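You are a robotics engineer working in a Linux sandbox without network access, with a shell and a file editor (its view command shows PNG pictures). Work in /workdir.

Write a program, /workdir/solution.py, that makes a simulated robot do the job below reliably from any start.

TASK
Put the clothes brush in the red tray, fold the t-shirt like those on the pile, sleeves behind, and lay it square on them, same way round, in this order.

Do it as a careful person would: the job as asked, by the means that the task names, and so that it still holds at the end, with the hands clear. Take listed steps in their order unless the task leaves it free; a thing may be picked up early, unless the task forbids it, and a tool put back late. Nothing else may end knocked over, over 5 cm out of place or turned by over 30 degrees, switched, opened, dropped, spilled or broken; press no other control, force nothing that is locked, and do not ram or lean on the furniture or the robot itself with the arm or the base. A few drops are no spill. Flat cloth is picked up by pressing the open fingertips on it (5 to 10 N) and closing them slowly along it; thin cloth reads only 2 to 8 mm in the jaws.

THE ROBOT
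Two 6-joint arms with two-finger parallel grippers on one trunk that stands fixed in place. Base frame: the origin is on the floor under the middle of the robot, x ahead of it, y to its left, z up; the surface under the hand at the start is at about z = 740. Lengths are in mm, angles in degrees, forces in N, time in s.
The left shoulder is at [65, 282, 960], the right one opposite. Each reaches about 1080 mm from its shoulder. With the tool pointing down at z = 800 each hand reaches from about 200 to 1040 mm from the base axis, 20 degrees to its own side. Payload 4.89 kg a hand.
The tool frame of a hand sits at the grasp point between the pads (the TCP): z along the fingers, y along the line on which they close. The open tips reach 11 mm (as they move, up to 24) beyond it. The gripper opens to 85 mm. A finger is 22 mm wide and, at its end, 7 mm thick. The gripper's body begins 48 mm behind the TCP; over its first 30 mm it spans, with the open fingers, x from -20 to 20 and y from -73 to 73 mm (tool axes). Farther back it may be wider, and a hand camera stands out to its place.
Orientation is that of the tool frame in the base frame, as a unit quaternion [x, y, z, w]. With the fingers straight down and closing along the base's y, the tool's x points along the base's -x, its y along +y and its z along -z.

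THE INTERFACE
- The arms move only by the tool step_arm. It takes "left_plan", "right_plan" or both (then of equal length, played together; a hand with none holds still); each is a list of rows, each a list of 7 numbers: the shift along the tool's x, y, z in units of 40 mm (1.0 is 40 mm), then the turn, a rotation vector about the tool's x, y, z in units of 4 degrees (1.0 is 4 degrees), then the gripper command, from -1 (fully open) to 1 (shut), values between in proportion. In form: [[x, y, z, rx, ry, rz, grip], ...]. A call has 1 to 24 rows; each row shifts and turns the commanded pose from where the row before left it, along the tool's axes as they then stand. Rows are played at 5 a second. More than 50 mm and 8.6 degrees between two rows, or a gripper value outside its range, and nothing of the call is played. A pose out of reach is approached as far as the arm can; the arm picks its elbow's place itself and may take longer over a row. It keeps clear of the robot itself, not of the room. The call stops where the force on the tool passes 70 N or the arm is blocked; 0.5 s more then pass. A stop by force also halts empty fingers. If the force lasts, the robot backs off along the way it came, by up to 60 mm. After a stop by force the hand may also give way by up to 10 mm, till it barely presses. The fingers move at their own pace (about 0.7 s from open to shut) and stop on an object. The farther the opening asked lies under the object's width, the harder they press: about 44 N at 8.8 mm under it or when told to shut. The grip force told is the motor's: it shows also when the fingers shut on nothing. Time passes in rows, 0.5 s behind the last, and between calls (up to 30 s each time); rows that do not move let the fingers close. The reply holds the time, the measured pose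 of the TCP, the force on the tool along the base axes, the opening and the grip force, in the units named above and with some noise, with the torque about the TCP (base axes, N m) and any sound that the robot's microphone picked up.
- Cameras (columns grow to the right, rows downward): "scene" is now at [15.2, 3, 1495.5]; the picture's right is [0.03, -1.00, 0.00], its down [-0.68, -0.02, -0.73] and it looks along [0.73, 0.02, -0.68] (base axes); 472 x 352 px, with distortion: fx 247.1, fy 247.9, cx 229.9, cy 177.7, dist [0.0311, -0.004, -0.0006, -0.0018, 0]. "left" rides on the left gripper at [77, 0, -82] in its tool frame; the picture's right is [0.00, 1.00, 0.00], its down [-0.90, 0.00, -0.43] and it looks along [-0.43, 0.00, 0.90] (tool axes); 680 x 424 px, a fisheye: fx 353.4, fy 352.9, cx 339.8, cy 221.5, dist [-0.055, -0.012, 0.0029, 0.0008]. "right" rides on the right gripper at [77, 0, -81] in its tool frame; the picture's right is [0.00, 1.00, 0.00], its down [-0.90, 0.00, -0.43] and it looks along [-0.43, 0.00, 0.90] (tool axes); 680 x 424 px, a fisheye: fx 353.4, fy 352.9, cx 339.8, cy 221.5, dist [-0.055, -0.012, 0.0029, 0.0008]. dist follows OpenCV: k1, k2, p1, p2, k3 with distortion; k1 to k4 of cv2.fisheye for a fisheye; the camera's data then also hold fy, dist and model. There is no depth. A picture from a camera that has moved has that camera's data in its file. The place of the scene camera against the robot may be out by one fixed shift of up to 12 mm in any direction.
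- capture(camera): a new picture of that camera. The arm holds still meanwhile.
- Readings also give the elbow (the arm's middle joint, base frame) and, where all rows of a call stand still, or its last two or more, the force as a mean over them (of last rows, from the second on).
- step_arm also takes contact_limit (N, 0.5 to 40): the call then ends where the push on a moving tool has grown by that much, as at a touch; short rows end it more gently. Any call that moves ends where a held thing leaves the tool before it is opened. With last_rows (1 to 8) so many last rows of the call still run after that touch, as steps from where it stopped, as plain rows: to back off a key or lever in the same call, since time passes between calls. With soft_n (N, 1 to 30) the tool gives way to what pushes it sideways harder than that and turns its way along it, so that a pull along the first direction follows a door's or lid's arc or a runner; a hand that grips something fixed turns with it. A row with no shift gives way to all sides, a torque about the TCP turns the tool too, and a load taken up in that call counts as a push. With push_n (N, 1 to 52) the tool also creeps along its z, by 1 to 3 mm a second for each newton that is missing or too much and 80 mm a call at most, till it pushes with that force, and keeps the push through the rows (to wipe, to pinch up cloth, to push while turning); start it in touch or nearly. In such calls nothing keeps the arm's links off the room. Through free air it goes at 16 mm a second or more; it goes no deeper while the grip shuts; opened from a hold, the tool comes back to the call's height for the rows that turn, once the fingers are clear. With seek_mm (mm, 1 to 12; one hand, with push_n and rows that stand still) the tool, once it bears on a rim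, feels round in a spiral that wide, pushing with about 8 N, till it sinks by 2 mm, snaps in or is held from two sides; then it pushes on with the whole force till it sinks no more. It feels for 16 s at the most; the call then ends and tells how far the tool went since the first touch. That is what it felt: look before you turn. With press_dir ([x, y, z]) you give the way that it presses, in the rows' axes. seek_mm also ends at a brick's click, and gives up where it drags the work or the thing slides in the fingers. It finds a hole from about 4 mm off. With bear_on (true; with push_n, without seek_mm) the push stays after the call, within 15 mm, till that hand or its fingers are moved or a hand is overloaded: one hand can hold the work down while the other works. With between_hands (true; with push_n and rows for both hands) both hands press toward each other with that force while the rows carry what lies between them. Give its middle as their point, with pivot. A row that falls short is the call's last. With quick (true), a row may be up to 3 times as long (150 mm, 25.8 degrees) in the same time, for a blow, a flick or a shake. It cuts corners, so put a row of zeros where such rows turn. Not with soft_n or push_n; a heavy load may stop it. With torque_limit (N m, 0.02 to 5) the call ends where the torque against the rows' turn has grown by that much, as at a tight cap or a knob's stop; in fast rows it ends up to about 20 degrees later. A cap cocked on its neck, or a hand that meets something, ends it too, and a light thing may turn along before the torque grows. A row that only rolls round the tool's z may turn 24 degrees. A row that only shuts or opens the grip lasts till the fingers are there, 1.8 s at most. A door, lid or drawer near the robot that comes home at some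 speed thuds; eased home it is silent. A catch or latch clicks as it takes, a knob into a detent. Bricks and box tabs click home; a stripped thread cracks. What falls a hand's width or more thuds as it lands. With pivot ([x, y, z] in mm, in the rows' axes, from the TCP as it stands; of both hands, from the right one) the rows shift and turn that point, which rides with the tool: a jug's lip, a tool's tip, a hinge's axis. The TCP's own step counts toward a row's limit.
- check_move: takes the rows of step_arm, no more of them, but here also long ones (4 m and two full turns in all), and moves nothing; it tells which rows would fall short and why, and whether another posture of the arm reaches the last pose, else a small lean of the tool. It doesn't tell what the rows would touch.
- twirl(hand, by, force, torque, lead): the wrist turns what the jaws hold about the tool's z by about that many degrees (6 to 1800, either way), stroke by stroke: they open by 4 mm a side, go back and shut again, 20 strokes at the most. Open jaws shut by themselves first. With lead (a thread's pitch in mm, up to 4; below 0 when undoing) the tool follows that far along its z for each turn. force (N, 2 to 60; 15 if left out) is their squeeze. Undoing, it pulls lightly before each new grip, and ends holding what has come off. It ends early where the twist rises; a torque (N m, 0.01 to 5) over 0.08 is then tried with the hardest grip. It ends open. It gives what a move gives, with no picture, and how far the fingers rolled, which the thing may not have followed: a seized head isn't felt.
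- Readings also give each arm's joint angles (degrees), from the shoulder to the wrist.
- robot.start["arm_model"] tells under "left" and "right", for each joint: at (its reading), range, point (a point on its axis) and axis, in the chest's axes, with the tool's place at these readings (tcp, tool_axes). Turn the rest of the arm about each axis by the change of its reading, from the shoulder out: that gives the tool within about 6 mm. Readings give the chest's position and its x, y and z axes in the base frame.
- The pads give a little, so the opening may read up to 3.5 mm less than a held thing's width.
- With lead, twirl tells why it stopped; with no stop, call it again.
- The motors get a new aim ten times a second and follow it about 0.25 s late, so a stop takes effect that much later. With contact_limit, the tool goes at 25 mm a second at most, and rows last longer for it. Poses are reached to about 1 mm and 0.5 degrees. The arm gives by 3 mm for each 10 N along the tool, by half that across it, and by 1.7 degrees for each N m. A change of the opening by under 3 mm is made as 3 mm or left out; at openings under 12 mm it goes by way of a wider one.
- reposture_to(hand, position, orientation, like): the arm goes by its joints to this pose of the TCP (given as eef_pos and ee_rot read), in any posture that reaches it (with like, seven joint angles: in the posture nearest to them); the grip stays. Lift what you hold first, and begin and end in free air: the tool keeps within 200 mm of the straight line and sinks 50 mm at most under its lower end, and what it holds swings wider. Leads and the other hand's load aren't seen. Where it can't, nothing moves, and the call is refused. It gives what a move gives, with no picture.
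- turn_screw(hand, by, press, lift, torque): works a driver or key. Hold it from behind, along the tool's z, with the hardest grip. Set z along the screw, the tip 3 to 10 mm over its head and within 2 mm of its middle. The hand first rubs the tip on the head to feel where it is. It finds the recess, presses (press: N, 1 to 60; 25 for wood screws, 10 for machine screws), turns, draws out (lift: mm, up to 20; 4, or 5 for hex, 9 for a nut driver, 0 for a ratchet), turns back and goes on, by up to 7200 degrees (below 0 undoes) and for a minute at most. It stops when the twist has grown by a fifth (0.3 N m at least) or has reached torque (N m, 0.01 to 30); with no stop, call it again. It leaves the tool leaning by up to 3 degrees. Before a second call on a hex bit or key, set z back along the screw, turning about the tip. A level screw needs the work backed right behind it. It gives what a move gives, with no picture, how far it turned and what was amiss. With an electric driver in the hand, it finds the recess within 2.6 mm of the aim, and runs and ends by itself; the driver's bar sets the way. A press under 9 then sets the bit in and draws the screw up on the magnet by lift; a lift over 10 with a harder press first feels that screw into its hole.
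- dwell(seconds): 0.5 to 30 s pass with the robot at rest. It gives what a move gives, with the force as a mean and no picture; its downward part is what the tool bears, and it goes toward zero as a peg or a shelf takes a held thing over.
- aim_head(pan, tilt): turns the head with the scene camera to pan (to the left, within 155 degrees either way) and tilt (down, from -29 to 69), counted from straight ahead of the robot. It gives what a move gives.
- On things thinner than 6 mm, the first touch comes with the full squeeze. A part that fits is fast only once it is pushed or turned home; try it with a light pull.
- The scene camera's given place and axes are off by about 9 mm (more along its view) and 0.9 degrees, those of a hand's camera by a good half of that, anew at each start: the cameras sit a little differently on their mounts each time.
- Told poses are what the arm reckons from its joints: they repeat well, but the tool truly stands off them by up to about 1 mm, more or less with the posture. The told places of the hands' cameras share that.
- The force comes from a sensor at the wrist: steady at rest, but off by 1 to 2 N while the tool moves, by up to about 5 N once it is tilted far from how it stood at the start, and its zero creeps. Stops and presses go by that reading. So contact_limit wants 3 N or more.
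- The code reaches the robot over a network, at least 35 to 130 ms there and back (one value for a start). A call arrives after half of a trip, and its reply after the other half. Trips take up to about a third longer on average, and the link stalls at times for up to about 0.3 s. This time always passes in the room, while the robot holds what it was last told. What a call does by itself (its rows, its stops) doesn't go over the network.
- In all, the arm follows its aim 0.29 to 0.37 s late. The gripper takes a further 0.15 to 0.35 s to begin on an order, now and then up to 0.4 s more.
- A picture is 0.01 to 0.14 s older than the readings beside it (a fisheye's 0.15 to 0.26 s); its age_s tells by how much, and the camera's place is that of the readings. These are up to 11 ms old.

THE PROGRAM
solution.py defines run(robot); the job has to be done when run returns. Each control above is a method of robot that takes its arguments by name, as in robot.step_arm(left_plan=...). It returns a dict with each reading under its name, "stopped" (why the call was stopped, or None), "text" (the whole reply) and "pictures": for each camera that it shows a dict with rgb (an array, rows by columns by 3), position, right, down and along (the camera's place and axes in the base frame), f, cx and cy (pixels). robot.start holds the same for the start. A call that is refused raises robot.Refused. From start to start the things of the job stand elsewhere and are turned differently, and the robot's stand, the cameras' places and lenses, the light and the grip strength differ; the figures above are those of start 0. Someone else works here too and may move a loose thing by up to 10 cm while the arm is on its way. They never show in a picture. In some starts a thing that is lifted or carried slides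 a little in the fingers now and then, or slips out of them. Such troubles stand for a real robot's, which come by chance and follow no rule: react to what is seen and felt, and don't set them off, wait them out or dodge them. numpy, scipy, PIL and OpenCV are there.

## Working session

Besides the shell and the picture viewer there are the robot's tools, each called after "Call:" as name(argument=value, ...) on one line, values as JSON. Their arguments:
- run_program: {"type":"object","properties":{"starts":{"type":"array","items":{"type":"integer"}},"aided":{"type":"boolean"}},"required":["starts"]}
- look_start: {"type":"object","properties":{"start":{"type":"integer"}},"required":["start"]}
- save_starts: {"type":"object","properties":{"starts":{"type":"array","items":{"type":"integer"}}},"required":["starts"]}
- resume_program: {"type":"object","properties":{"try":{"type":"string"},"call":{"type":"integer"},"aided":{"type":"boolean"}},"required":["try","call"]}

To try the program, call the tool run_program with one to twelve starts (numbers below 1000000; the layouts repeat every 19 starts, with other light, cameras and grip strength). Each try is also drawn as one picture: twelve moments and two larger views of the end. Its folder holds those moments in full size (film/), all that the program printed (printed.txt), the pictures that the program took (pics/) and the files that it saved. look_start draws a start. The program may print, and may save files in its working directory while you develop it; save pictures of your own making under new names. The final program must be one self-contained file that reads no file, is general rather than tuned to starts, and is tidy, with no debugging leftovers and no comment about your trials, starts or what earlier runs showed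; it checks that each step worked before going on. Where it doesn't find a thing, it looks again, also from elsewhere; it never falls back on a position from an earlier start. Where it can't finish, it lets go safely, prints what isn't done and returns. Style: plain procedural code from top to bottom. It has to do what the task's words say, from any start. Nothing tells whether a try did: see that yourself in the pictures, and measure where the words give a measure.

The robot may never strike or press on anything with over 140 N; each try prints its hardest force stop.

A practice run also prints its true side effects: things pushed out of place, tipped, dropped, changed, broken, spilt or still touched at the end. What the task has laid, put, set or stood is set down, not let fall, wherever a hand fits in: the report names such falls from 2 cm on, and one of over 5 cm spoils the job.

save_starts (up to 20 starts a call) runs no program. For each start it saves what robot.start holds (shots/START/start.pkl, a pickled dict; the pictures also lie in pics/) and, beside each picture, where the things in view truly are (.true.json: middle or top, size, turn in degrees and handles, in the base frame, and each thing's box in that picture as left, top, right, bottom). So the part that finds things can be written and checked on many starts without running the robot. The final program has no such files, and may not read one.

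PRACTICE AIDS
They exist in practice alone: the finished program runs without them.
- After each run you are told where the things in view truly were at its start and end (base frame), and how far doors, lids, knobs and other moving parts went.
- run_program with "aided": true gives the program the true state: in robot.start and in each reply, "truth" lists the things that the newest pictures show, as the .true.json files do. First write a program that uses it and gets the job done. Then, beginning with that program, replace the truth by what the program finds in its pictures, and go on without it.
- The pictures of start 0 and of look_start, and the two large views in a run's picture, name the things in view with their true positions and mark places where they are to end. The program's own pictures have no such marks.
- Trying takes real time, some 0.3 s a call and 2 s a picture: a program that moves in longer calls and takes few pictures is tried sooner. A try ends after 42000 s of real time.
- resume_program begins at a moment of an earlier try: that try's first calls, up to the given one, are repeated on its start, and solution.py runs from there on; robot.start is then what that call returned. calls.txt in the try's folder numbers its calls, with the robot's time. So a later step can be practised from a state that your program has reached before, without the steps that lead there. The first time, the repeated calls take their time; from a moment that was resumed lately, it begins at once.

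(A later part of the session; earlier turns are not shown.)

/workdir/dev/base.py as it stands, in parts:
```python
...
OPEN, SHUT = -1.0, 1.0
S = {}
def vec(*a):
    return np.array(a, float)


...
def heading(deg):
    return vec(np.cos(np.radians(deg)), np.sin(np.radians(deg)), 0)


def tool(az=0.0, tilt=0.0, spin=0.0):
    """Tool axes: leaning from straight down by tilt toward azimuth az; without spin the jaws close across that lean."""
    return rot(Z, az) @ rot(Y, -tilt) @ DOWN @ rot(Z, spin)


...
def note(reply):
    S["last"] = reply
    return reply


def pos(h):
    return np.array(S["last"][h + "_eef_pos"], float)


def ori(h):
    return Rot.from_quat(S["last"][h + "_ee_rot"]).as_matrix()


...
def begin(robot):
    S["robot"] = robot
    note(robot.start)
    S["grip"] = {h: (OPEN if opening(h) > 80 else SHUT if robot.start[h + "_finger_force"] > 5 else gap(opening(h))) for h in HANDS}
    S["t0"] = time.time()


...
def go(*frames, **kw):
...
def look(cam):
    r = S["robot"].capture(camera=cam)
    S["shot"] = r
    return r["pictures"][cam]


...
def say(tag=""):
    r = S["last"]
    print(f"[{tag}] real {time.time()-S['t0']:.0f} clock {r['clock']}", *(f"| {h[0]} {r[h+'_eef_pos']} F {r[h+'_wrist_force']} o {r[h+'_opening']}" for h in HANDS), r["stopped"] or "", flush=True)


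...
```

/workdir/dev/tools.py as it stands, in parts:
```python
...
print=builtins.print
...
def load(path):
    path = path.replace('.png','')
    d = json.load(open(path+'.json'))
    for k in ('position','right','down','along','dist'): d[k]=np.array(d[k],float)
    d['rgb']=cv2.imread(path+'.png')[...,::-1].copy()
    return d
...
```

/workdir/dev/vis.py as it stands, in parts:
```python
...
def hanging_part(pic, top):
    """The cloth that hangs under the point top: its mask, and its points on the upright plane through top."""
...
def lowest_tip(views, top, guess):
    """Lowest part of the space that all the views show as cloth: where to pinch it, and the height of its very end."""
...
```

```bash
cd /workdir/dev; cat vis.py unf.py rig.py e5.py; cat tools.py sheet.py mk.sh lg.sh
```

```text
def hsv_of(rgb, blur=0.8):
    hsv = cv2.cvtColor(cv2.GaussianBlur(rgb.astype(np.float32) / 255, (0, 0), blur), cv2.COLOR_RGB2HSV)
    return hsv[..., 0], hsv[..., 1], hsv[..., 2]


def teal(rgb):
    hue, sat, val = hsv_of(rgb)
    m = (hue > 160) & (hue < 198) & (sat > 0.27) & (sat * val > 0.03)
    return ndimage.binary_fill_holes(ndimage.binary_opening(m, np.ones((2, 2))))


def sample(mask, uv, outside=False):
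    u, v = np.rint(uv[..., 0]).astype(int), np.rint(uv[..., 1]).astype(int)
    inside = (u >= 0) & (v >= 0) & (u < mask.shape[1]) & (v < mask.shape[0])
    return np.where(inside, mask[np.clip(v, 0, mask.shape[0] - 1), np.clip(u, 0, mask.shape[1] - 1)], outside)


def pile_cover(pic):
    """Where the pile shows in a picture."""
    c, along = S["pile"][0], heading(S["pile"][1])
    across = np.cross(Z, along)
    a, b, z = np.meshgrid(np.linspace(-215, 215, 9), np.linspace(-175, 175, 9), [725, 800])
    uv = project(pic, vec(c[0], c[1], 0) + a[..., None] * along + b[..., None] * across + z[..., None] * Z).reshape(-1, 2)
    uv = uv[uv[:, 0] > -900]
    cover = np.zeros(pic["rgb"].shape[:2], np.uint8)
    if len(uv) > 2:
        cv2.fillConvexPoly(cover, cv2.convexHull(uv.astype(np.int32)), 1)
    return cover > 0


def finger_cover(pic):
    """Where a hand's own fingers hide the view."""
    if pic["model"] != "fisheye":
        return np.zeros(pic["rgb"].shape[:2], bool)
    hue, sat, val = hsv_of(pic["rgb"])
    v, u = np.mgrid[:val.shape[0], :val.shape[1]]
    edge = pic["cy"] + 25
    return (v > edge) & ((np.abs(u - pic["cx"]) > 75) | (v > edge + 130)) & ~teal(pic["rgb"])


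def hanging_part(pic, top):
    """The cloth that hangs under the point top: its mask, and its points on the upright plane through top."""
    labels, n = ndimage.label(teal(pic["rgb"]) & ~pile_cover(pic))
    facing = unit((top - pic["position"]) * vec(1, 1, 0))
    mask, points = np.zeros(labels.shape, bool), []
    for k in range(1, n + 1):
        v, u = np.nonzero(labels == k)
        if len(u) < 200:
            continue
        d = rays(pic, np.stack([u, v], -1))
        P = pic["position"] + d * (((top - pic["position"]) @ facing) / np.maximum(d @ facing, 1e-3))[:, None]
        near = np.linalg.norm((P - top)[:, :2], axis=1) < 260
        hue = np.median(hsv_of(pic["rgb"])[0][v, u])
        if near.mean() > 0.6 and hue < 195:
            mask[v, u] = True
            points.append(P[near])
    return (mask, np.vstack(points)) if points else (mask, None)


def lowest_of(P):
    return P[P[:, 2] < P[:, 2].min() + 5].mean(0)


def lowest_tip(views, top, guess):
    """Lowest part of the space that all the views show as cloth: where to pinch it, and the height of its very end."""
    axes = [np.arange(top[0] - 200, top[0] + 200, 4.0), np.arange(top[1] - 200, top[1] + 200, 4.0), np.arange(guess[2] - 100, guess[2] + 100, 4.0)]
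    P = np.stack(np.meshgrid(*axes, indexing="ij"), -1).astype(np.float32)
    hull = np.ones(P.shape[:3], bool)
    for pic, mask in views:
        if pic["model"] == "fisheye":
            hull[hull] = sample(mask, project(pic, P[hull]))
        else:
            hull[hull] = sample(ndimage.binary_dilation(mask, iterations=6) | pile_cover(pic), project(pic, P[hull]), True)
    hull = ndimage.binary_opening(hull, np.ones((2, 2, 2)))
    if not hull.any():
        return None
    k = np.nonzero(hull.any((0, 1)))[0][0]
    labels, n = ndimage.label(hull[:, :, k:k + 4])
    ids, counts = np.unique(labels[:, :, 0][labels[:, :, 0] > 0], return_counts=True)
    part = P[:, :, k:k + 4][labels == ids[counts.argmax()]]
    return np.append(part[:, :2].mean(0), axes[2][k])


TABLE = 740.0
EDGE = 605.0


def hang_pose(h):
    return vec(610, 200 * SIDE[h], 1660), tool(-15 * SIDE[h], 70, 130 * SIDE[h])


def wide(h, tilt=0.0, az=0.0):
    """Tool axes with the jaws closing along x and the camera on the outer side."""
    return tool(az, tilt, 90 * SIDE[h])


def tr(tag):
    t = truth()
    if t:
        f = lambda k: np.round(t[k]).astype(int).tolist()
        print("  truth", tag, "H1 H2 S1 S2", f("own_corners"), "neck", f("neck"), "open", t["lies_open"], "top", t["top_z"], "corners", f("corners"))


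def holds(h):
    return opening(h) > 0.6


def peek_pose(k, top, z, az, back, tilt=76):
    a = -SIDE[k] * az
    return np.append((top - back * heading(a))[:2], z), tool(a, tilt), OPEN


def take_lowest(k):
    """Hand k pinches the lowest tip of what hangs from the other hand. Gives the length between the hands."""
    top = pos(OTHER[k])
    for attempt in range(3):
        head = look("scene")
        tr("hang")
        mask, P = hanging_part(head, top + 30 * X)
        if P is None:
            return None
        low = lowest_of(P)
        axis = np.append(P[P[:, 2] < low[2] + 200, :2].mean(0), top[2])
        low[2] = max(low[2], top[2] - 790)
        print("  head low", low.round(), "axis", axis.round())
        views = [(head, mask)]
        for az, back in ((34, 230), (72, 210)):
            go({k: peek_pose(k, axis, low[2] + 15, az, back)})
            pic = look(k)
            mask, P = hanging_part(pic, axis)
            if P is not None:
                views.append((pic, mask))
                low = lowest_of(P)
                print("  low", low.round())
        tip = lowest_tip(views, axis, low) if len(views) == 3 else None
        if tip is None:
            continue
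        print("  tip", tip.round(), "length", round(top[2] - tip[2]))
        az = -SIDE[k] * 55
        aim = tip + 22 * Z + 10 * heading(az)
        go({k: (aim - 110 * heading(az) - 25 * Z, tool(az, 97))}, {k: (aim,), "step": 45}, {k: (aim + 2 * Z, None, SHUT), "rows": 5, "slow_grip": True})
        say("took")
        if holds(k):
            look(k)
            tr("took")
            return np.linalg.norm(top - pos(k))
        go({k: (aim - 150 * heading(az) - 40 * Z, None, OPEN)})


def swap(k, length):
    """Hand k rises with the tip it holds, and the other hand lets go."""
    h, s = OTHER[k], SIDE[OTHER[k]]
    top, R = hang_pose(k)
    mid = vec(620, 60 * s, 1520 - 0.15 * length)
    low = top + 0.8 * length * vec(0.05, s * 0.5, -0.86)
    go({k: (mid - 0.35 * length * s * Y, tool(30 * s, 80, -80 * s)), h: (mid + 0.35 * length * s * Y, tool(-30 * s, 70, 70 * s)), "step": 130},
       {k: (top, R), h: (low, tool(-40 * s, 65)), "step": 120},
       {h: (low + 3 * Z, None, OPEN), "rows": 4},
       {h: (low - 170 * heading(-55 * s),)},
       {h: (vec(480, 200 * s, 1000), tool(-45 * s, 80))})
    say("swapped")


def pinch(spots, width=44.0, level=TABLE, force=7.0):
    """Press the fingertips on the cloth and close them along it. spots: hand -> (point, tool axes)."""
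    at = {h: vec(p[0], p[1], level + 4) - 22 * R[:, 2] + 11 * np.hypot(R[0, 2], R[1, 2]) * Z for h, (p, R) in spots.items()}
    go({h: (at[h] + 70 * Z, R, gap(width)) for h, (p, R) in spots.items()}, {**{h: (at[h] + 3 * Z,) for h in spots}, "step": 35})
    say("hover")
    grips = [gap(width)] * 3 + list(np.linspace(gap(width), SHUT, 6)[1:])
    r = note(S["robot"].step_arm(**{h + "_plan": [[0, 0, 0, 0, 0, 0, float(g)] for g in grips] for h in spots}, push_n=force))
    for h in spots:
        S["grip"][h] = SHUT
    say("pinched")
    return all(holds(h) for h in spots)


def brush_and_tray(brush, tray):
    (b, b_az), (t, t_az) = brush, tray
    R = tool(b_az)
    rest = vec(690, 190, 804 - 39)
    go({"right": (vec(b[0], b[1], 900), R, gap(70)), "left": (vec(600, 430, 1050), tool())},
       {"right": (vec(b[0], b[1], 804),), "step": 35}, {"right": (None, None, gap(30)), "rows": 1})
    say("brush")
    go({"right": (vec(b[0], b[1], 900),)}, {"right": (vec(660, -250, 940), tool())}, {"right": (vec(660, 190, 940),)}, {"right": (rest + 15 * Z,), "step": 50})
    go({"right": (rest - 10 * Z,)}, contact_limit=4)
    rest = pos("right")
    say("set")
    go({"right": (None, None, gap(70)), "rows": 1}, {"right": (rest + 170 * Z,)}, {"right": (vec(520, -330, 1100), tool(10, 40), OPEN)})
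    go({"left": (rest + 120 * Z, tool(), gap(70))}, {"left": (rest,), "step": 35}, {"left": (None, None, gap(30)), "rows": 1})
    inside = vec(t[0], t[1], rest[2] + 4)
    go({"left": (rest + 90 * Z,)}, {"left": (inside + 90 * Z, tool(t_az))}, {"left": (inside + 12 * Z,), "step": 35})
    go({"left": (inside - 10 * Z,)}, contact_limit=4)
    say("in tray")
    wall = vec(t[0], t[1], 774) - 50 * heading(t_az + 90)
    go({"left": (None, None, gap(52)), "rows": 1}, {"left": (inside + 80 * Z,), "step": 40}, {"left": (wall + 60 * Z, None, gap(30))}, {"left": (wall,), "step": 25}, {"left": (None, None, SHUT), "rows": 4, "slow_grip": True})
    say("wall")
    park = vec(720, 760, 774)
    go({"left": (wall + 12 * Z,), "step": 10}, {"left": (park + 12 * Z, tool()), "step": 45}, {"left": (park,), "step": 6}, {"left": (None, None, gap(30)), "rows": 1}, {"left": (park + 150 * Z,)})
    say("parked")


def norm_az(a):
    return (a + 90) % 180 - 90


def run(robot):
    begin(robot)
    go({"left": (vec(640, 430, 1180), tool(0, 5)), "right": (vec(700, -370, 1230), tool(0, 10)), "ease": True})
    look("scene")
    b, t, p = truth("clothes brush"), truth("red tray"), truth("folded teal t-shirt")
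    S["pile"] = (p["centre"], norm_az(p["yaw"] + 90))
    c = np.array(truth()["centre"])
    brush_and_tray((b["centre"], norm_az(b["yaw"] + 90)), (t["centre"], norm_az(t["yaw"] + 90)))
    look("scene")
    go({"left": (vec(c[0] - 40, c[1] + 20, 1000), tool(-28, 25), gap(60)), "right": (vec(480, -200, 1000), tool(45, 80)), "ease": True})
    note(robot.aim_head(pan=0, tilt=20))
    top, R = hang_pose("left")
    go({"left": (vec(c[0], c[1], 835),), "step": 60}, {"left": (vec(c[0], c[1], 833), None, SHUT), "rows": 4},
       {"left": (vec(c[0] - 40, c[1] + 20, 1150), tool(-28, 45, 40))}, {"left": (top, R), "step": 130})
    say("lifted")
    if not holds("left"):
        return
    k = "right"
    for turn in range(5):
        n = take_lowest(k)
        print("LENGTH", n)
        if n is None:
            return
        if n > 700:
            break
        swap(k, n)
        k = OTHER[k]
    w = 0.5 * n - 5
    go({h: (vec(620, 0.75 * w * SIDE[h], 1450 - 100 * (h == k)), tool(-15 * SIDE[h], 70, 90 * SIDE[h])) for h in HANDS},
       {**{h: (vec(620, 100 + w * SIDE[h], 1400), wide(h, 50)) for h in HANDS}, "step": 70})
    say("stretched")
    head = look("scene"); tr("stretched")
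    go({h: (vec(620, 100 + w * SIDE[h], 1200), wide(h, 35)) for h in HANDS},
       {**{h: (vec(950, 100 + w * SIDE[h], 850), wide(h, 35)) for h in HANDS}, "step": 60})
    say("laid")
    note(robot.aim_head(pan=5, tilt=42))
    look("scene"); tr("laid")
import json, numpy as np, cv2
exec(open('/workdir/dev/base.py').read()); exec(open('/workdir/dev/cam.py').read())
import builtins
print=builtins.print
exec(open('/workdir/dev/vis.py').read())
def load(path):
    path = path.replace('.png','')
    d = json.load(open(path+'.json'))
    for k in ('position','right','down','along','dist'): d[k]=np.array(d[k],float)
    d['rgb']=cv2.imread(path+'.png')[...,::-1].copy()
    return d
def ortho(pic,z=740,x0=400,x1=1400,y0=-700,y1=700,mm=2.0):
    X,Y=np.meshgrid(np.arange(x1,x0,-mm),np.arange(y1,y0,-mm),indexing='ij')
    uv=project(pic,np.stack([X,Y,np.full_like(X,z)],-1)).astype(np.float32)
    return cv2.remap(pic['rgb'],uv[...,0],uv[...,1],cv2.INTER_CUBIC)
def grid(im,x0=400,x1=1400,y0=-700,y1=700,mm=2.0,st=100):
    im=im.copy()
    for x in range(int(np.ceil(x0/st))*st,int(x1),st):
        r=int((x1-x)/mm); im[r:r+1,::4]=(255,255,0); cv2.putText(im,str(x),(2,r-2),0,0.35,(255,255,0))
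    for y in range(int(np.ceil(y0/st))*st+ (st if y0%st==0 else 0),int(y1),st):
        c=int((y1-y)/mm); im[::4,c:c+1]=(255,255,0); cv2.putText(im,str(y),(c+2,10),0,0.35,(255,255,0))
    return im
def save(path,im): cv2.imwrite(path,np.ascontiguousarray(im[...,::-1]))
def tile(ims,cols):
    h=max(i.shape[0] for i in ims); w=max(i.shape[1] for i in ims)
    ims=[np.pad(i,((0,h-i.shape[0]),(0,w-i.shape[1]),(0,0))) for i in ims]
    while len(ims)%cols: ims.append(np.zeros_like(ims[0]))
    return np.vstack([np.hstack(ims[r:r+cols]) for r in range(0,len(ims),cols)])
import sys,glob,os
from tools import *
# sheet.py run cols scale [filter...]
run=sys.argv[1]; cols=int(sys.argv[2]); sc=float(sys.argv[3]); flt=sys.argv[4:]
ims=[]
for r in run.split(','):
  for f in sorted(glob.glob(f'/workdir/runs/{r}/pics/*.png')):
    n=os.path.basename(f)[:-4]
    if n.startswith('000'): continue
    if flt and not any(x in n for x in flt): continue
    im=cv2.imread(f)
    if 'scene' not in n: im=im[::-1,::-1]
    im=cv2.resize(im,None,fx=sc*(424/352 if 'scene' in n else 1),fy=sc*(424/352 if 'scene' in n else 1),interpolation=cv2.INTER_AREA)
    cv2.putText(im,r[4:]+' '+n,(3,12),0,0.45,(0,255,255),1); ims.append(im)
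cv2.imwrite('/workdir/v/a.png',tile(ims,cols))
#!/bin/bash
cd /workdir/dev; cat "$@" > ../solution.py; python3 -m py_compile ../solution.py
#!/bin/bash
for d in "$@"; do echo "== $d"; grep -v "^   rows.* $" /workdir/runs/$d/log.txt | sed 's/\.[0-9]\([],]\)/\1/g; s/F \[[^]]*\] //g; s/ corners.*//; s/, /,/g' | cut -c1-170; done
```

View /workdir/start0/pics/000_scene.png

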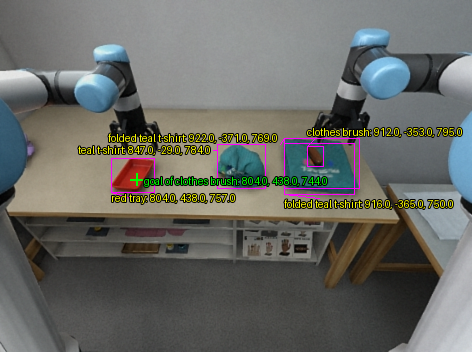

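```bash
cd /workdir; ls runs; ls runs/007_start7 runs/007_start7/pics; cat shots/0/pics/000_scene.true.json | head -150; cat runs/007_start7/calls.txt | head -60
```

```text
002_start1
003_start0
004_start1
004_start12
004_start13
004_start16
004_start18
004_start2
004_start3
004_start4
004_start5
004_start6
004_start8
004_start9
005_start1
006_start0
006_start2
006_start3
006_start5
006_start7
006_start9
007_start0
007_start2
007_start3
007_start5
007_start7
007_start9
runs/007_start7:
calls.txt
film
film.png
log.txt
pics
printed.txt
solution.py

runs/007_start7/pics:
000_left.json
000_left.png
000_right.json
000_right.png
000_scene.json
000_scene.png
002_scene.json
002_scene.png
015_scene.json
015_scene.png
021_scene.json
021_scene.png
023_right.json
023_right.png
025_right.json
025_right.png
028_right.json
028_right.png
031_scene.json
031_scene.png
033_left.json
033_left.png
035_left.json
035_left.png
038_left.json
038_left.png
040_scene.json
040_scene.png
043_scene.json
043_scene.png
{"time_s": 0.0, "things": [{"name": "clothes brush", "centre": [912.0, -353.0, 795.0], "size": [40.0, 120.0, 32.0], "yaw": -80.0, "tilt": 0, "foot_top_z": [779.0, 811.0], "box": [307, 146, 323, 166]}, {"name": "tee caddy", "top": [804.0, 438.0, 744.0], "size": [92.0, 162.0], "yaw": -97.0}, {"name": "teal t-shirt", "centre": [847.0, -29.0, 784.0], "corners": [[777.0, -119.0, 743.0], [992.0, -94.0, 747.0], [919.0, 80.0, 750.0], [772.0, 35.0, 801.0]], "top_z": 884.0, "own_corners": [[855.0, -122.0, 743.0], [829.0, -18.0, 742.0], [972.0, -109.0, 752.0], [788.0, -97.0, 741.0]], "lies_open": 0.12, "neck": [879.0, 81.0, 744.0], "box": [217, 144, 265, 188]}, {"name": "red tray", "centre": [804.0, 438.0, 757.0], "size": [110.0, 180.0, 35.0], "yaw": -97.0, "tilt": 0, "foot_top_z": [740.0, 775.0],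 "box": [111, 158, 154, 192]}, {"name": "folded teal t-shirt", "centre": [922.0, -371.0, 769.0], "size": [286.0, 372.0, 20.0], "yaw": -94.0, "tilt": 0, "foot_top_z": [760.0, 779.0], "box": [284, 138, 359, 188]}, {"name": "folded teal t-shirt", "centre": [916.0, -365.0, 750.0], "size": [286.0, 372.0, 20.0], "yaw": -96.0, "tilt": 0, "foot_top_z": [740.0, 760.0], "box": [284, 143, 354, 194]}]}1 1.5 s step_arm
2 1.6 s capture
3 4.6 s step_arm
4 7.9 s step_arm
5 9.6 s step_arm
6 12.8 s step_arm
7 15.9 s step_arm
8 18.3 s step_arm
9 19.7 s step_arm
10 23.6 s step_arm
11 28.0 s step_arm
12 28.1 s capture
13 32.2 s step_arm
14 33.5 s aim_head
15 40.1 s step_arm
16 40.2 s capture
17 42.3 s step_arm
18 42.3 s capture
19 43.7 s step_arm
20 43.8 s capture
21 66.3 s step_arm
22 66.4 s capture
23 72.8 s step_arm
24 72.9 s capture
25 74.5 s step_arm
26 74.6 s capture
27 76.2 s step_arm
28 76.3 s capture
29 79.3 s step_arm
30 79.4 s capture
31 81.9 s step_arm
32 82.0 s capture
33 85.1 s step_arm
34 86.5 s aim_head
35 86.5 s capture
```

```bash
cd /workdir; cat runs/007_start7/log.txt | cut -c1-260; cat runs/007_start0/calls.txt | tr '\n' ';'; cat runs/007_start7/printed.txt | head -40
```

```text
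   rows 4 quick True took 1.5 miss {'l': 0.5, 'r': 0.9} 
   rows 8 quick True took 3.1 miss {'l': 0.5, 'r': 1.4} 
[brush] real 3 clock 4.6 | l [600.5, 430.0, 1049.8] F [0.1, 0.2, 0.4] o 85.0 | r [890.1, -403.1, 804.9] F [0.8, 0.2, 0.9] o 39.8 
   rows 13 quick True took 3.3 miss {'r': 0.9} 
   rows 1 quick False took 1.7 miss {'r': 10.8} stopped in row 1 (right hand): the force on the tool changed by as much as was asked; the commanded pose now lies on the row's line, as far along as the tool got
[set] real 8 clock 9.6 | l [600.7, 430.4, 1049.4] F [0.6, -0.3, 0.1] o 85.0 | r [690.0, 190.4, 765.8] F [-0.3, -0.3, 2.8] o 39.8 stopped in row 1 (right hand): the force on the tool changed by as much as was asked; the commanded pose now lies on the row's line
   rows 9 quick True took 3.2 miss {'r': 1.7} 
   rows 9 quick True took 3.1 miss {'l': 0.7} 
   rows 7 quick True took 2.4 miss {'l': 2.4} 
   rows 1 quick False took 1.4 miss {'l': 10.2} stopped in row 1 (left hand): the force on the tool changed by as much as was asked; the commanded pose now lies on the row's line, as far along as the tool got
[in tray] real 16 clock 19.7 | l [831.3, 445.8, 770.0] F [-0.1, 0.0, 2.0] o 39.8 | r [518.8, -329.6, 1100.2] F [1.2, -0.1, 0.7] o 85.0 stopped in row 1 (left hand): the force on the tool changed by as much as was asked; the commanded pose now lies on the row's
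   rows 11 quick True took 3.9 miss {'l': 1.8} 
[wall] real 19 clock 23.6 | l [844.3, 398.1, 775.7] F [-0.8, -0.2, 2.6] o 5.9 | r [518.8, -329.6, 1100.3] F [1.2, -0.7, 1.2] o 85.0 
   rows 16 quick True took 4.4 miss {'l': 7.8} 
[parked] real 23 clock 28.0 | l [720.8, 762.0, 916.5] F [-0.2, 0.1, -0.2] o 30.0 | r [518.8, -329.8, 1100.3] F [1.9, -0.1, 0.4] o 85.0 
   rows 12 quick True took 4.2 miss {'l': 3.3, 'r': 0.7} 
   rows 16 quick True took 6.6 miss {'l': 1.9} 
[lifted] real 118 clock 40.1 | l [610.7, 198.6, 1659.0] F [2.0, 1.2, -1.8] o 5.9 | r [480.1, -199.8, 1000.0] F [3.2, -1.8, -0.1] o 85.0 
  truth hang H1 H2 S1 S2 [[641, 198, 1380], [680, 184, 1336], [675, 324, 1313], [602, 204, 1278]] neck [610, 321, 1356] open 0.09 top 1677.0 corners [[651, 127, 1394], [722, 264, 1439], [623, 344, 1356], [509, 269, 1332]]
  head low [ 640.  200. 1285.] axis [ 631.  228. 1659.]
   rows 5 quick True took 2.2 miss {'r': 1.5} 
  low [ 657.  189. 1280.]
   rows 3 quick True took 1.4 miss {'r': 0.4} 
  low [ 657.  219. 1281.]
  tip [ 634.  187. 1277.] length 382
   rows 10 quick True took 22.6 miss {'r': 1.8} 
[took] real 386 clock 66.3 | l [611.0, 198.9, 1658.9] F [1.9, 0.2, -2.8] o 5.9 | r [641.6, 194.7, 1301.5] F [2.9, -2.2, -0.5] o 4.7 
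  truth took H1 H2 S1 S2 [[664, 191, 1382], [702, 172, 1340], [699, 303, 1310], [655, 216, 1281]] neck [633, 307, 1350] open 0.08 top 1677.0 corners [[666, 118, 1397], [742, 252, 1445], [645, 330, 1350], [547, 265, 1343]]
LENGTH 358.85410684566506
   rows 19 quick True took 6.5 miss {'l': 3.6, 'r': 3.8} 
[swapped] real 448 clock 72.8 | l [477.3, 202.0, 1001.4] F [2.1, -0.3, -1.3] o 84.6 | r [607.3, -201.9, 1658.2] F [2.0, -0.8, -1.0] o 5.1 
  truth hang H1 H2 S1 S2 [[620, -160, 1101], [639, -78, 875], [667, -180, 960], [635, -211, 1662]] neck [693, -166, 1297] open 0.1 top 1670.0 corners [[639, -305, 1005], [720, -132, 1221], [600, -67, 914], [528, -210, 1016]]
  head low [672. -96. 868.] axis [ 664. -123. 1658.]
   rows 3 quick True took 1.7 miss {'l': 1.1} 
  low [ 671. -112.  889.]
   rows 3 quick True took 1.7 miss {'l': 0.5} 
  low [ 640. -131.  883.]
  tip [629. -88. 879.] length 779
   rows 10 quick True took 3.1 miss {'l': 17.9} stopped in row 6 (left hand): the arm was blocked; the commanded pose is now the measured one
[took] real 489 clock 79.3 | l [618.5, -88.1, 902.4] F [3.2, -1.3, -2.2] o 67.9 | r [607.8, -201.4, 1658.1] F [2.4, -0.9, -0.6] o 5.1 stopped in row 6 (left hand): the arm was blocked; the commanded pose is now the measured one
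  truth took H1 H2 S1 S2 [[617, -165, 1101], [632, -82, 874], [665, -182, 959], [636, -211, 1662]] neck [691, -167, 1296] open 0.1 top 1670.0 corners [[654, -308, 1006], [717, -133, 1219], [594, -72, 912], [537, -221, 1015]]
LENGTH 764.4014128715359
   rows 9 quick True took 2.6 miss {'l': 1.6, 'r': 1.0} 
[stretched] real 515 clock 81.9 | l [618.7, 476.3, 1400.4] F [1.3, -3.0, -1.2] o 3.1 | r [619.1, -277.0, 1400.3] F [1.6, 3.3, 0.1] o 4.7 
  truth stretched H1 H2 S1 S2 [[683, 186, 1107], [583, 498, 1391], [594, 270, 949], [635, -296, 1385]] neck [630, -81, 1082] open 0.16 top 1418.0 corners [[619, -295, 1395], [635, -296, 1385], [638, 499, 1385], [578, 506, 1399]]
   rows 12 quick True took 3.2 miss {'l': 3.7, 'r': 3.3} 
[laid] real 550 clock 85.1 | l [948.9, 480.4, 848.5] F [0.1, -2.5, -1.4] o 3.1 | r [947.5, -277.2, 847.9] F [0.9, 3.9, 0.3] o 4.7 
  truth laid H1 H2 S1 S2 [[815, 198, 742], [913, 494, 845], [597, 263, 688], [959, -297, 829]] neck [701, -81, 742] open 0.6 top 871.0 corners [[732, -153, 742], [959, -297, 829], [964, 503, 829], [594, 291, 699]]
1 1.7 s step_arm;2 1.8 s capture;3 5.5 s step_arm;4 8.8 s step_arm;5 10.5 s step_arm;6 14.7 s step_arm;7 17.9 s step_arm;8 19.1 s step_arm;9 20.4 s step_arm;10 25.2 s step_arm;11 29.3 s step_arm;12 29.4 s capture;13 32.7 s step_arm;14 34.0 s aim_head;15 39.5 s step_arm;16 39.6 s capture;17 41.3 s step_arm;18 41.4 s capture;19 43.7 s step_arm;20 43.8 s capture;21 66.3 s step_arm;22 66.3 s capture;23 72.8 s step_arm;24 72.9 s capture;25 75.1 s step_arm;26 75.2 s capture;27 77.5 s step_arm;28 77.5 s capture;29 80.3 s step_arm;30 80.4 s capture;31 83.2 s step_arm;32 83.2 s capture;33 86.4 s step_arm;34 87.7 s aim_head;35 87.8 s capture;
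```

View /workdir/runs/007_start7/film.png

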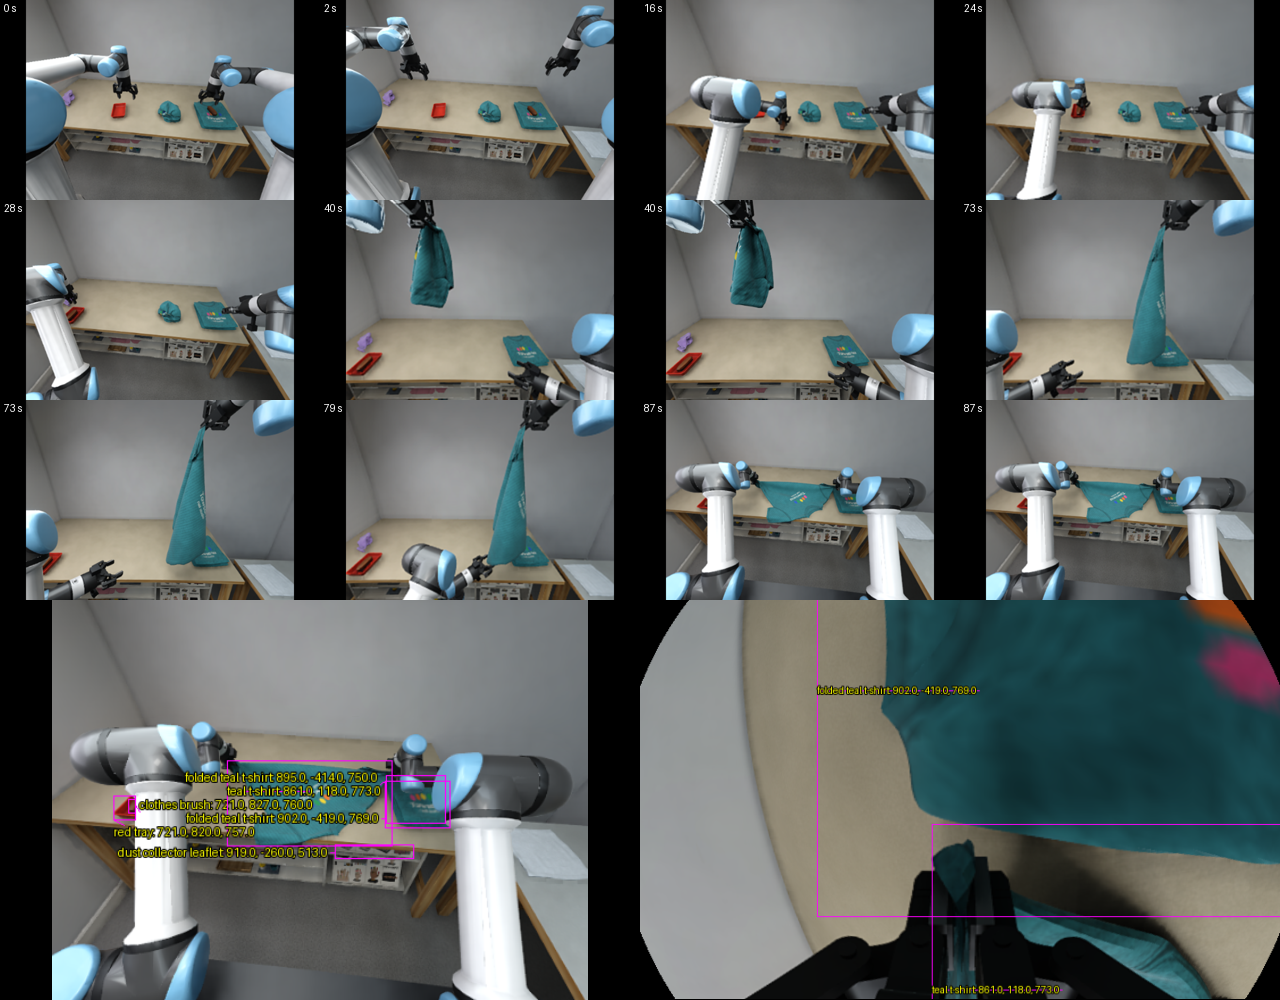

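```bash
cd /workdir; grep -n "took [0-9][0-9]\." runs/00[67]*/log.txt; grep -c . runs/007_start2/log.txt; cat runs/007_start2/log.txt | cut -c1-200 | tail -52
cd dev; cat > /tmp/prof.py <<'E'
import sys; sys.path.insert(0,'/workdir/dev')
from tools import *
import time
S["pile"]=((902,-419),0)
for names in (("021_scene","023_right","025_right"),):
    t=time.process_time()
    top=vec(631,228,1659)
    views=[]
    for n in names:
        pic=load('/workdir/runs/007_start7/pics/'+n)
        m,P=hanging_part(pic,top); views.append((pic,m)); print(n,time.process_time()-t)
    print(lowest_tip(views,top,vec(657,219,1281)),time.process_time()-t)
E
python3 /tmp/prof.py
```

```text
runs/007_start0/log.txt:26:   rows 10 quick True took 22.6 miss {'r': 0.7} 
runs/007_start2/log.txt:26:   rows 10 quick True took 28.0 miss {'r': 1.2} 
runs/007_start2/log.txt:39:   rows 10 quick True took 22.9 miss {'l': 1.2} 
runs/007_start2/log.txt:52:   rows 10 quick True took 27.2 miss {'r': 0.7} 
runs/007_start7/log.txt:26:   rows 10 quick True took 22.6 miss {'r': 1.8} 
61
   rows 1 quick False took 1.6 miss {'l': 10.2} stopped in row 1 (left hand): the force on the tool changed by as much as was asked; the commanded pose now lies on the row's line, as far along as the 
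[in tray] real 19 clock 22.8 | l [822.0, 452.4, 766.7] F [-0.3, 1.1, 2.3] o 39.6 | r [520.0, -329.2, 1100.6] F [-0.6, -0.1, -2.3] o 84.8 stopped in row 1 (left hand): the force on the tool changed by 
   rows 11 quick True took 3.5 miss {'l': 3.9} 
[wall] real 22 clock 26.3 | l [835.9, 404.9, 777.8] F [-1.8, 0.4, 6.9] o 5.2 | r [519.8, -329.3, 1100.7] F [-1.0, -0.2, -2.5] o 84.8 
   rows 15 quick True took 3.6 miss {'l': 156.4} stopped in row 13 (left hand): the force on the tool passed its limit at 70 N (the readings are from after the stop); the commanded pose is now the mea
[parked] real 26 clock 29.9 | l [722.5, 758.9, 767.6] F [0.1, 0.7, 3.7] o 27.2 | r [519.8, -329.1, 1100.7] F [-1.1, -0.1, -2.2] o 84.8 stopped in row 13 (left hand): the force on the tool passed its l
   rows 12 quick True took 3.6 miss {'l': 1.1, 'r': 0.3} 
   rows 16 quick True took 5.9 miss {'l': 2.6} 
[lifted] real 116 clock 40.8 | l [612.1, 199.3, 1661.4] F [2.1, -6.2, -0.6] o 4.9 | r [480.3, -199.7, 999.9] F [0.0, 0.6, -2.5] o 84.8 
  truth hang H1 H2 S1 S2 [[701, 228, 1369], [650, 275, 1337], [534, 257, 1239], [690, 173, 1266]] neck [572, 161, 1287] open 0.09 top 1667.0 corners [[599, 87, 1293], [749, 184, 1391], [663, 312, 1403
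  head low [ 608.  303. 1214.] axis [ 634.  224. 1661.]
   rows 4 quick True took 1.9 miss {'r': 1.7} 
  low [ 640.  215. 1261.]
   rows 3 quick True took 1.5 miss {'r': 1.2} 
  low [ 565.  247. 1240.]
  tip [ 587.  203. 1244.] length 417
   rows 10 quick True took 28.0 miss {'r': 1.2} 
[took] real 481 clock 72.2 | l [612.2, 198.7, 1660.4] F [2.5, -6.2, -1.2] o 4.9 | r [592.2, 210.8, 1269.0] F [0.6, 0.5, -2.2] o 6.8 
  truth took H1 H2 S1 S2 [[712, 229, 1369], [649, 277, 1336], [589, 213, 1229], [714, 181, 1266]] neck [590, 160, 1283] open 0.08 top 1666.0 corners [[634, 94, 1295], [750, 217, 1392], [657, 316, 1394
LENGTH 393.0725378349397
   rows 19 quick True took 6.4 miss {'l': 2.6, 'r': 1.9} 
[swapped] real 587 clock 78.6 | l [482.3, 201.2, 999.9] F [1.8, -5.8, -0.9] o 85.1 | r [608.3, -199.7, 1660.9] F [-1.0, 0.1, -5.2] o 6.8 
  truth hang H1 H2 S1 S2 [[652, -177, 974], [527, -192, 1129], [617, -233, 1673], [661, -210, 1378]] neck [558, -195, 1656] open 0.06 top 1688.0 corners [[634, -256, 1099], [696, -146, 1342], [560, -1
  head low [ 659. -138. 1130.] axis [ 645. -180. 1661.]
   rows 3 quick True took 1.6 miss {'l': 0.8} 
  low [ 615. -225.  969.]
   rows 3 quick True took 1.5 miss {'l': 1.3} 
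  low [ 638. -182.  978.]
  tip [ 638. -224.  982.] length 679
   rows 10 quick True took 22.9 miss {'l': 1.2} 
[took] real 972 clock 104.6 | l [644.7, -231.1, 1006.1] F [1.8, -7.0, -2.1] o 4.0 | r [607.9, -199.7, 1661.2] F [-1.0, -0.3, -5.2] o 6.8 
  truth took H1 H2 S1 S2 [[647, -234, 982], [528, -195, 1129], [616, -233, 1673], [663, -217, 1380]] neck [558, -195, 1656] open 0.06 top 1689.0 corners [[639, -277, 1098], [698, -152, 1342], [581, -1
LENGTH 656.5622285815717
   rows 18 quick True took 5.6 miss {'l': 2.4, 'r': 2.6} 
[swapped] real 1041 clock 110.2 | l [610.2, 198.2, 1661.5] F [2.0, -5.6, -0.8] o 4.0 | r [478.9, -202.3, 1000.6] F [0.3, 0.4, -2.4] o 85.1 
  truth hang H1 H2 S1 S2 [[620, 214, 1676], [513, 147, 1293], [521, 97, 923], [663, 158, 1133]] neck [580, 147, 986] open 0.07 top 1680.0 corners [[612, 81, 1094], [684, 163, 1150], [561, 263, 1257], 
  head low [657. 148. 872.] axis [ 652.  162. 1662.]
   rows 3 quick True took 1.6 miss {'r': 1.1} 
  low [604. 233. 950.]
   rows 3 quick True took 2.6 miss {'r': 1.4} 
  low [524. 203. 932.]
  tip [545. 141. 928.] length 734
   rows 10 quick True took 27.2 miss {'r': 0.7} 
[took] real 1268 clock 141.6 | l [609.8, 198.1, 1661.3] F [2.2, -5.4, -1.1] o 4.0 | r [550.5, 149.5, 951.1] F [0.7, 0.1, -2.5] o 7.9 
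  truth took H1 H2 S1 S2 [[620, 214, 1675], [516, 171, 1290], [540, 143, 920], [666, 184, 1133]] neck [589, 191, 984] open 0.06 top 1680.0 corners [[608, 112, 1088], [686, 186, 1151], [573, 285, 1261]
LENGTH 714.5655603231938
   rows 9 quick True took 3.6 miss {'l': 1.5, 'r': 2.0} 
[stretched] real 1314 clock 145.2 | l [619.6, 451.0, 1399.4] F [1.8, -5.6, 0.2] o 4.0 | r [618.2, -252.3, 1400.8] F [-1.2, 0.6, -4.2] o 7.6 
  truth stretched H1 H2 S1 S2 [[621, 475, 1398], [607, 212, 1103], [602, -281, 1406], [643, 62, 1047]] neck [654, -216, 1309] open 0.18 top 1422.0 corners [[602, -281, 1406], [652, -276, 1308], [637, 
   rows 12 quick True took 4.2 miss {'l': 1.9, 'r': 3.3} 
[laid] real 1372 clock 149.4 | l [948.2, 452.7, 849.4] F [1.3, -3.4, 0.4] o 4.0 | r [947.0, -252.8, 848.8] F [-1.2, 0.4, -3.2] o 7.6 
  truth laid H1 H2 S1 S2 [[949, 476, 849], [768, 218, 742], [933, -280, 858], [721, 67, 742]] neck [942, -211, 781] open 0.35 top 876.0 corners [[909, -267, 786], [974, -269, 818], [959, 476, 826], [9
021_scene 0.023644286999999986
023_right 0.05908924800000004
025_right 0.09166630499999995
[ 634.52593994  187.06666565 1277.        ] 0.253218512
```

```bash
cd /workdir; sed -n '/^def take_lowest/,/^def swap/p' runs/006_start0/solution.py; sed -n '/^def run/,$p' runs/006_start0/solution.py; cat runs/006_start0/calls.txt | tr '\n' ';'; ls runs/006_start0;  grep "rows" runs/006_start0/printed.txt | head -40
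```

```text
def take_lowest(k):
    """Hand k, already at its first viewpoint, pinches the lowest tip of what hangs from the other hand."""
    top = pos(OTHER[k])
    for attempt in range(4):
        a = look(k)
        tr("view")
        found = hanging_part(a, top)
        if found is None:
            go({k: peek_pose(k, top, pos(k)[2] + 220, 36, 240)})
            continue
        mask_a, low = found
        print("  low", low.round())
        if mask_a[:3].any():
            go({k: peek_pose(k, top, pos(k)[2] - 180, 36, 240)})
            continue
        break
    go({k: peek_pose(k, top, low[2] + 30, 70, 190)})
    b = look(k)
    tr("view")
    mask_b, low = hanging_part(b, top)
    tip = lowest_tip([(a, mask_a), (b, mask_b)], top, low)
    print("  low", low.round(), "tip", tip.round(), "length", round(top[2] - tip[2]))
    az = -SIDE[k] * 55
    aim = tip + 22 * Z + 8 * heading(az)
    go({k: (aim - 90 * heading(az) - 10 * Z, tool(az, 92))}, {k: (aim,), "step": 45}, {k: (None, None, SHUT), "rows": 1})
    say("took")
    look(k)
    tr("took")
    return top[2] - pos(k)[2]


def swap(k, length, next_z):
def run(robot):
    begin(robot)
    c = np.array(truth()["centre"])
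    T = tool(-28, 25)
    go({"left": (vec(c[0] - 40, c[1] + 20, 1000), T), "right": (vec(450, -330, 1150), tool(20, 60)), "ease": True})
    note(robot.aim_head(pan=0, tilt=18))
    top, R = hang_pose("left")
    go({"left": (vec(c[0], c[1], 790),), "step": 60}, {"left": (None, None, SHUT), "rows": 1},
       {"left": (vec(c[0] - 40, c[1] + 20, 1150), tool(-28, 45))}, {"left": (top, R), "right": peek_pose("right", top, 1220, 36, 240), "ease": True})
    say("lifted")
    look("scene")
    n = take_lowest("right")
    swap("right", n, 950)
    look("scene")
    n = take_lowest("left")
    swap("left", n, 950)
    look("scene")
    n = take_lowest("right")
    w = 0.5 * n
    go({"left": (vec(600, 0.75 * w, 1550), tool(-10, 80)), "right": (vec(600, -0.75 * w, 1450), tool(10, 80))},
       {"left": (vec(650, w, 1500), tool(-25, 60)), "right": (vec(650, -w, 1500), tool(25, 60)), "step": 60})
    say("stretched")
    look("scene"); tr("stretched")
1 2.9 s step_arm;2 4.3 s aim_head;3 12.7 s step_arm;4 12.8 s capture;5 12.9 s capture;6 14.3 s step_arm;7 14.4 s capture;8 17.8 s step_arm;9 17.9 s capture;10 23.2 s step_arm;11 23.3 s capture;12 23.4 s capture;13 24.8 s step_arm;14 24.9 s capture;15 28.1 s step_arm;16 28.2 s capture;17 32.9 s step_arm;18 33.0 s capture;19 33.1 s capture;20 35.3 s step_arm;21 35.4 s capture;22 36.9 s step_arm;23 37.0 s capture;24 39.2 s step_arm;25 39.3 s capture;26 41.6 s step_arm;calls.txt
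film
film.png
log.txt
pics
printed.txt
solution.py
```

```bash
cd /workdir/dev; cat > e6.py <<'E'


def norm_az(a):
    return (a + 90) % 180 - 90


def piles(tag):
    look("scene")
    ts = [t for t in S["shot"]["truth"] if t["name"] == "folded teal t-shirt"]
    print(tag, [(t["centre"], norm_az(t["yaw"] + 90)) for t in ts], "F", S["last"]["right_wrist_force"])
    t = min(ts, key=lambda t: t["centre"][2])
    return vec(*t["centre"][:2], 0), norm_az(t["yaw"] + 90)


def tip_pose(p, R):
    return vec(p[0], p[1], 752) - 20 * R[:, 2], R


def run(robot):
    import os
    n = int(os.getcwd().split("start")[-1])
    begin(robot)
    go({"left": (vec(640, 430, 1180), tool(0, 5)), "right": (vec(700, -370, 1230), tool(0, 10)), "ease": True})
    c, az = piles("start")
    a, l = heading(az), heading(az + 90)
    if n in (0, 2):
        R = tool(0, 28)
        p = c + 150 * a - 143 * l
        go({"right": (*tip_pose(p - 40 * l + 0 * Z, R)[:1], R, SHUT)} if False else {"right": (tip_pose(p - 40 * l, R)[0] + 120 * Z, R, SHUT)}, {"right": tip_pose(p - 40 * l, R), "step": 45})
        for k in range(1, 5):
            go({"right": tip_pose(p + 50 * k * l, R), "step": 20})
            piles(f"far right push {50*k}")
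    elif n in (3, 5):
        R = tool(-30, 15)
        p = c - 150 * a + 143 * l
        go({"right": (tip_pose(p + 40 * l, R)[0] + 120 * Z, R, SHUT)}, {"right": tip_pose(p + 40 * l, R), "step": 45})
        for k in range(1, 4):
            go({"right": tip_pose(p - 40 * k * l, R), "step": 20})
            piles(f"near left push {40*k}")
    else:
        R = tool(0, 10)
        p = c - 80 * a + 90 * l * (1 if n == 7 else -1) * 0
        go({"right": (p + 900 * Z, R, SHUT)}, {"right": (p + 805 * Z,), "step": 45})
        note(robot.step_arm(right_plan=[[0, 0, 0, 0, 0, 0, 1]] * 4, push_n=8 if n == 7 else 20))
        say("pressed")
        for k in range(2):
            d = ori("right").T @ (-10 * X) / 40
            note(robot.step_arm(right_plan=[[*map(float, d), 0, 0, 0, 1]] * 3, push_n=8 if n == 7 else 20))
            say("drag")
            piles("drag")
    go({"right": (pos("right") + 150 * Z,)})
    piles("end")
    look("right")
E
./mk.sh base.py cam.py e6.py
```

```text
(no output)
```

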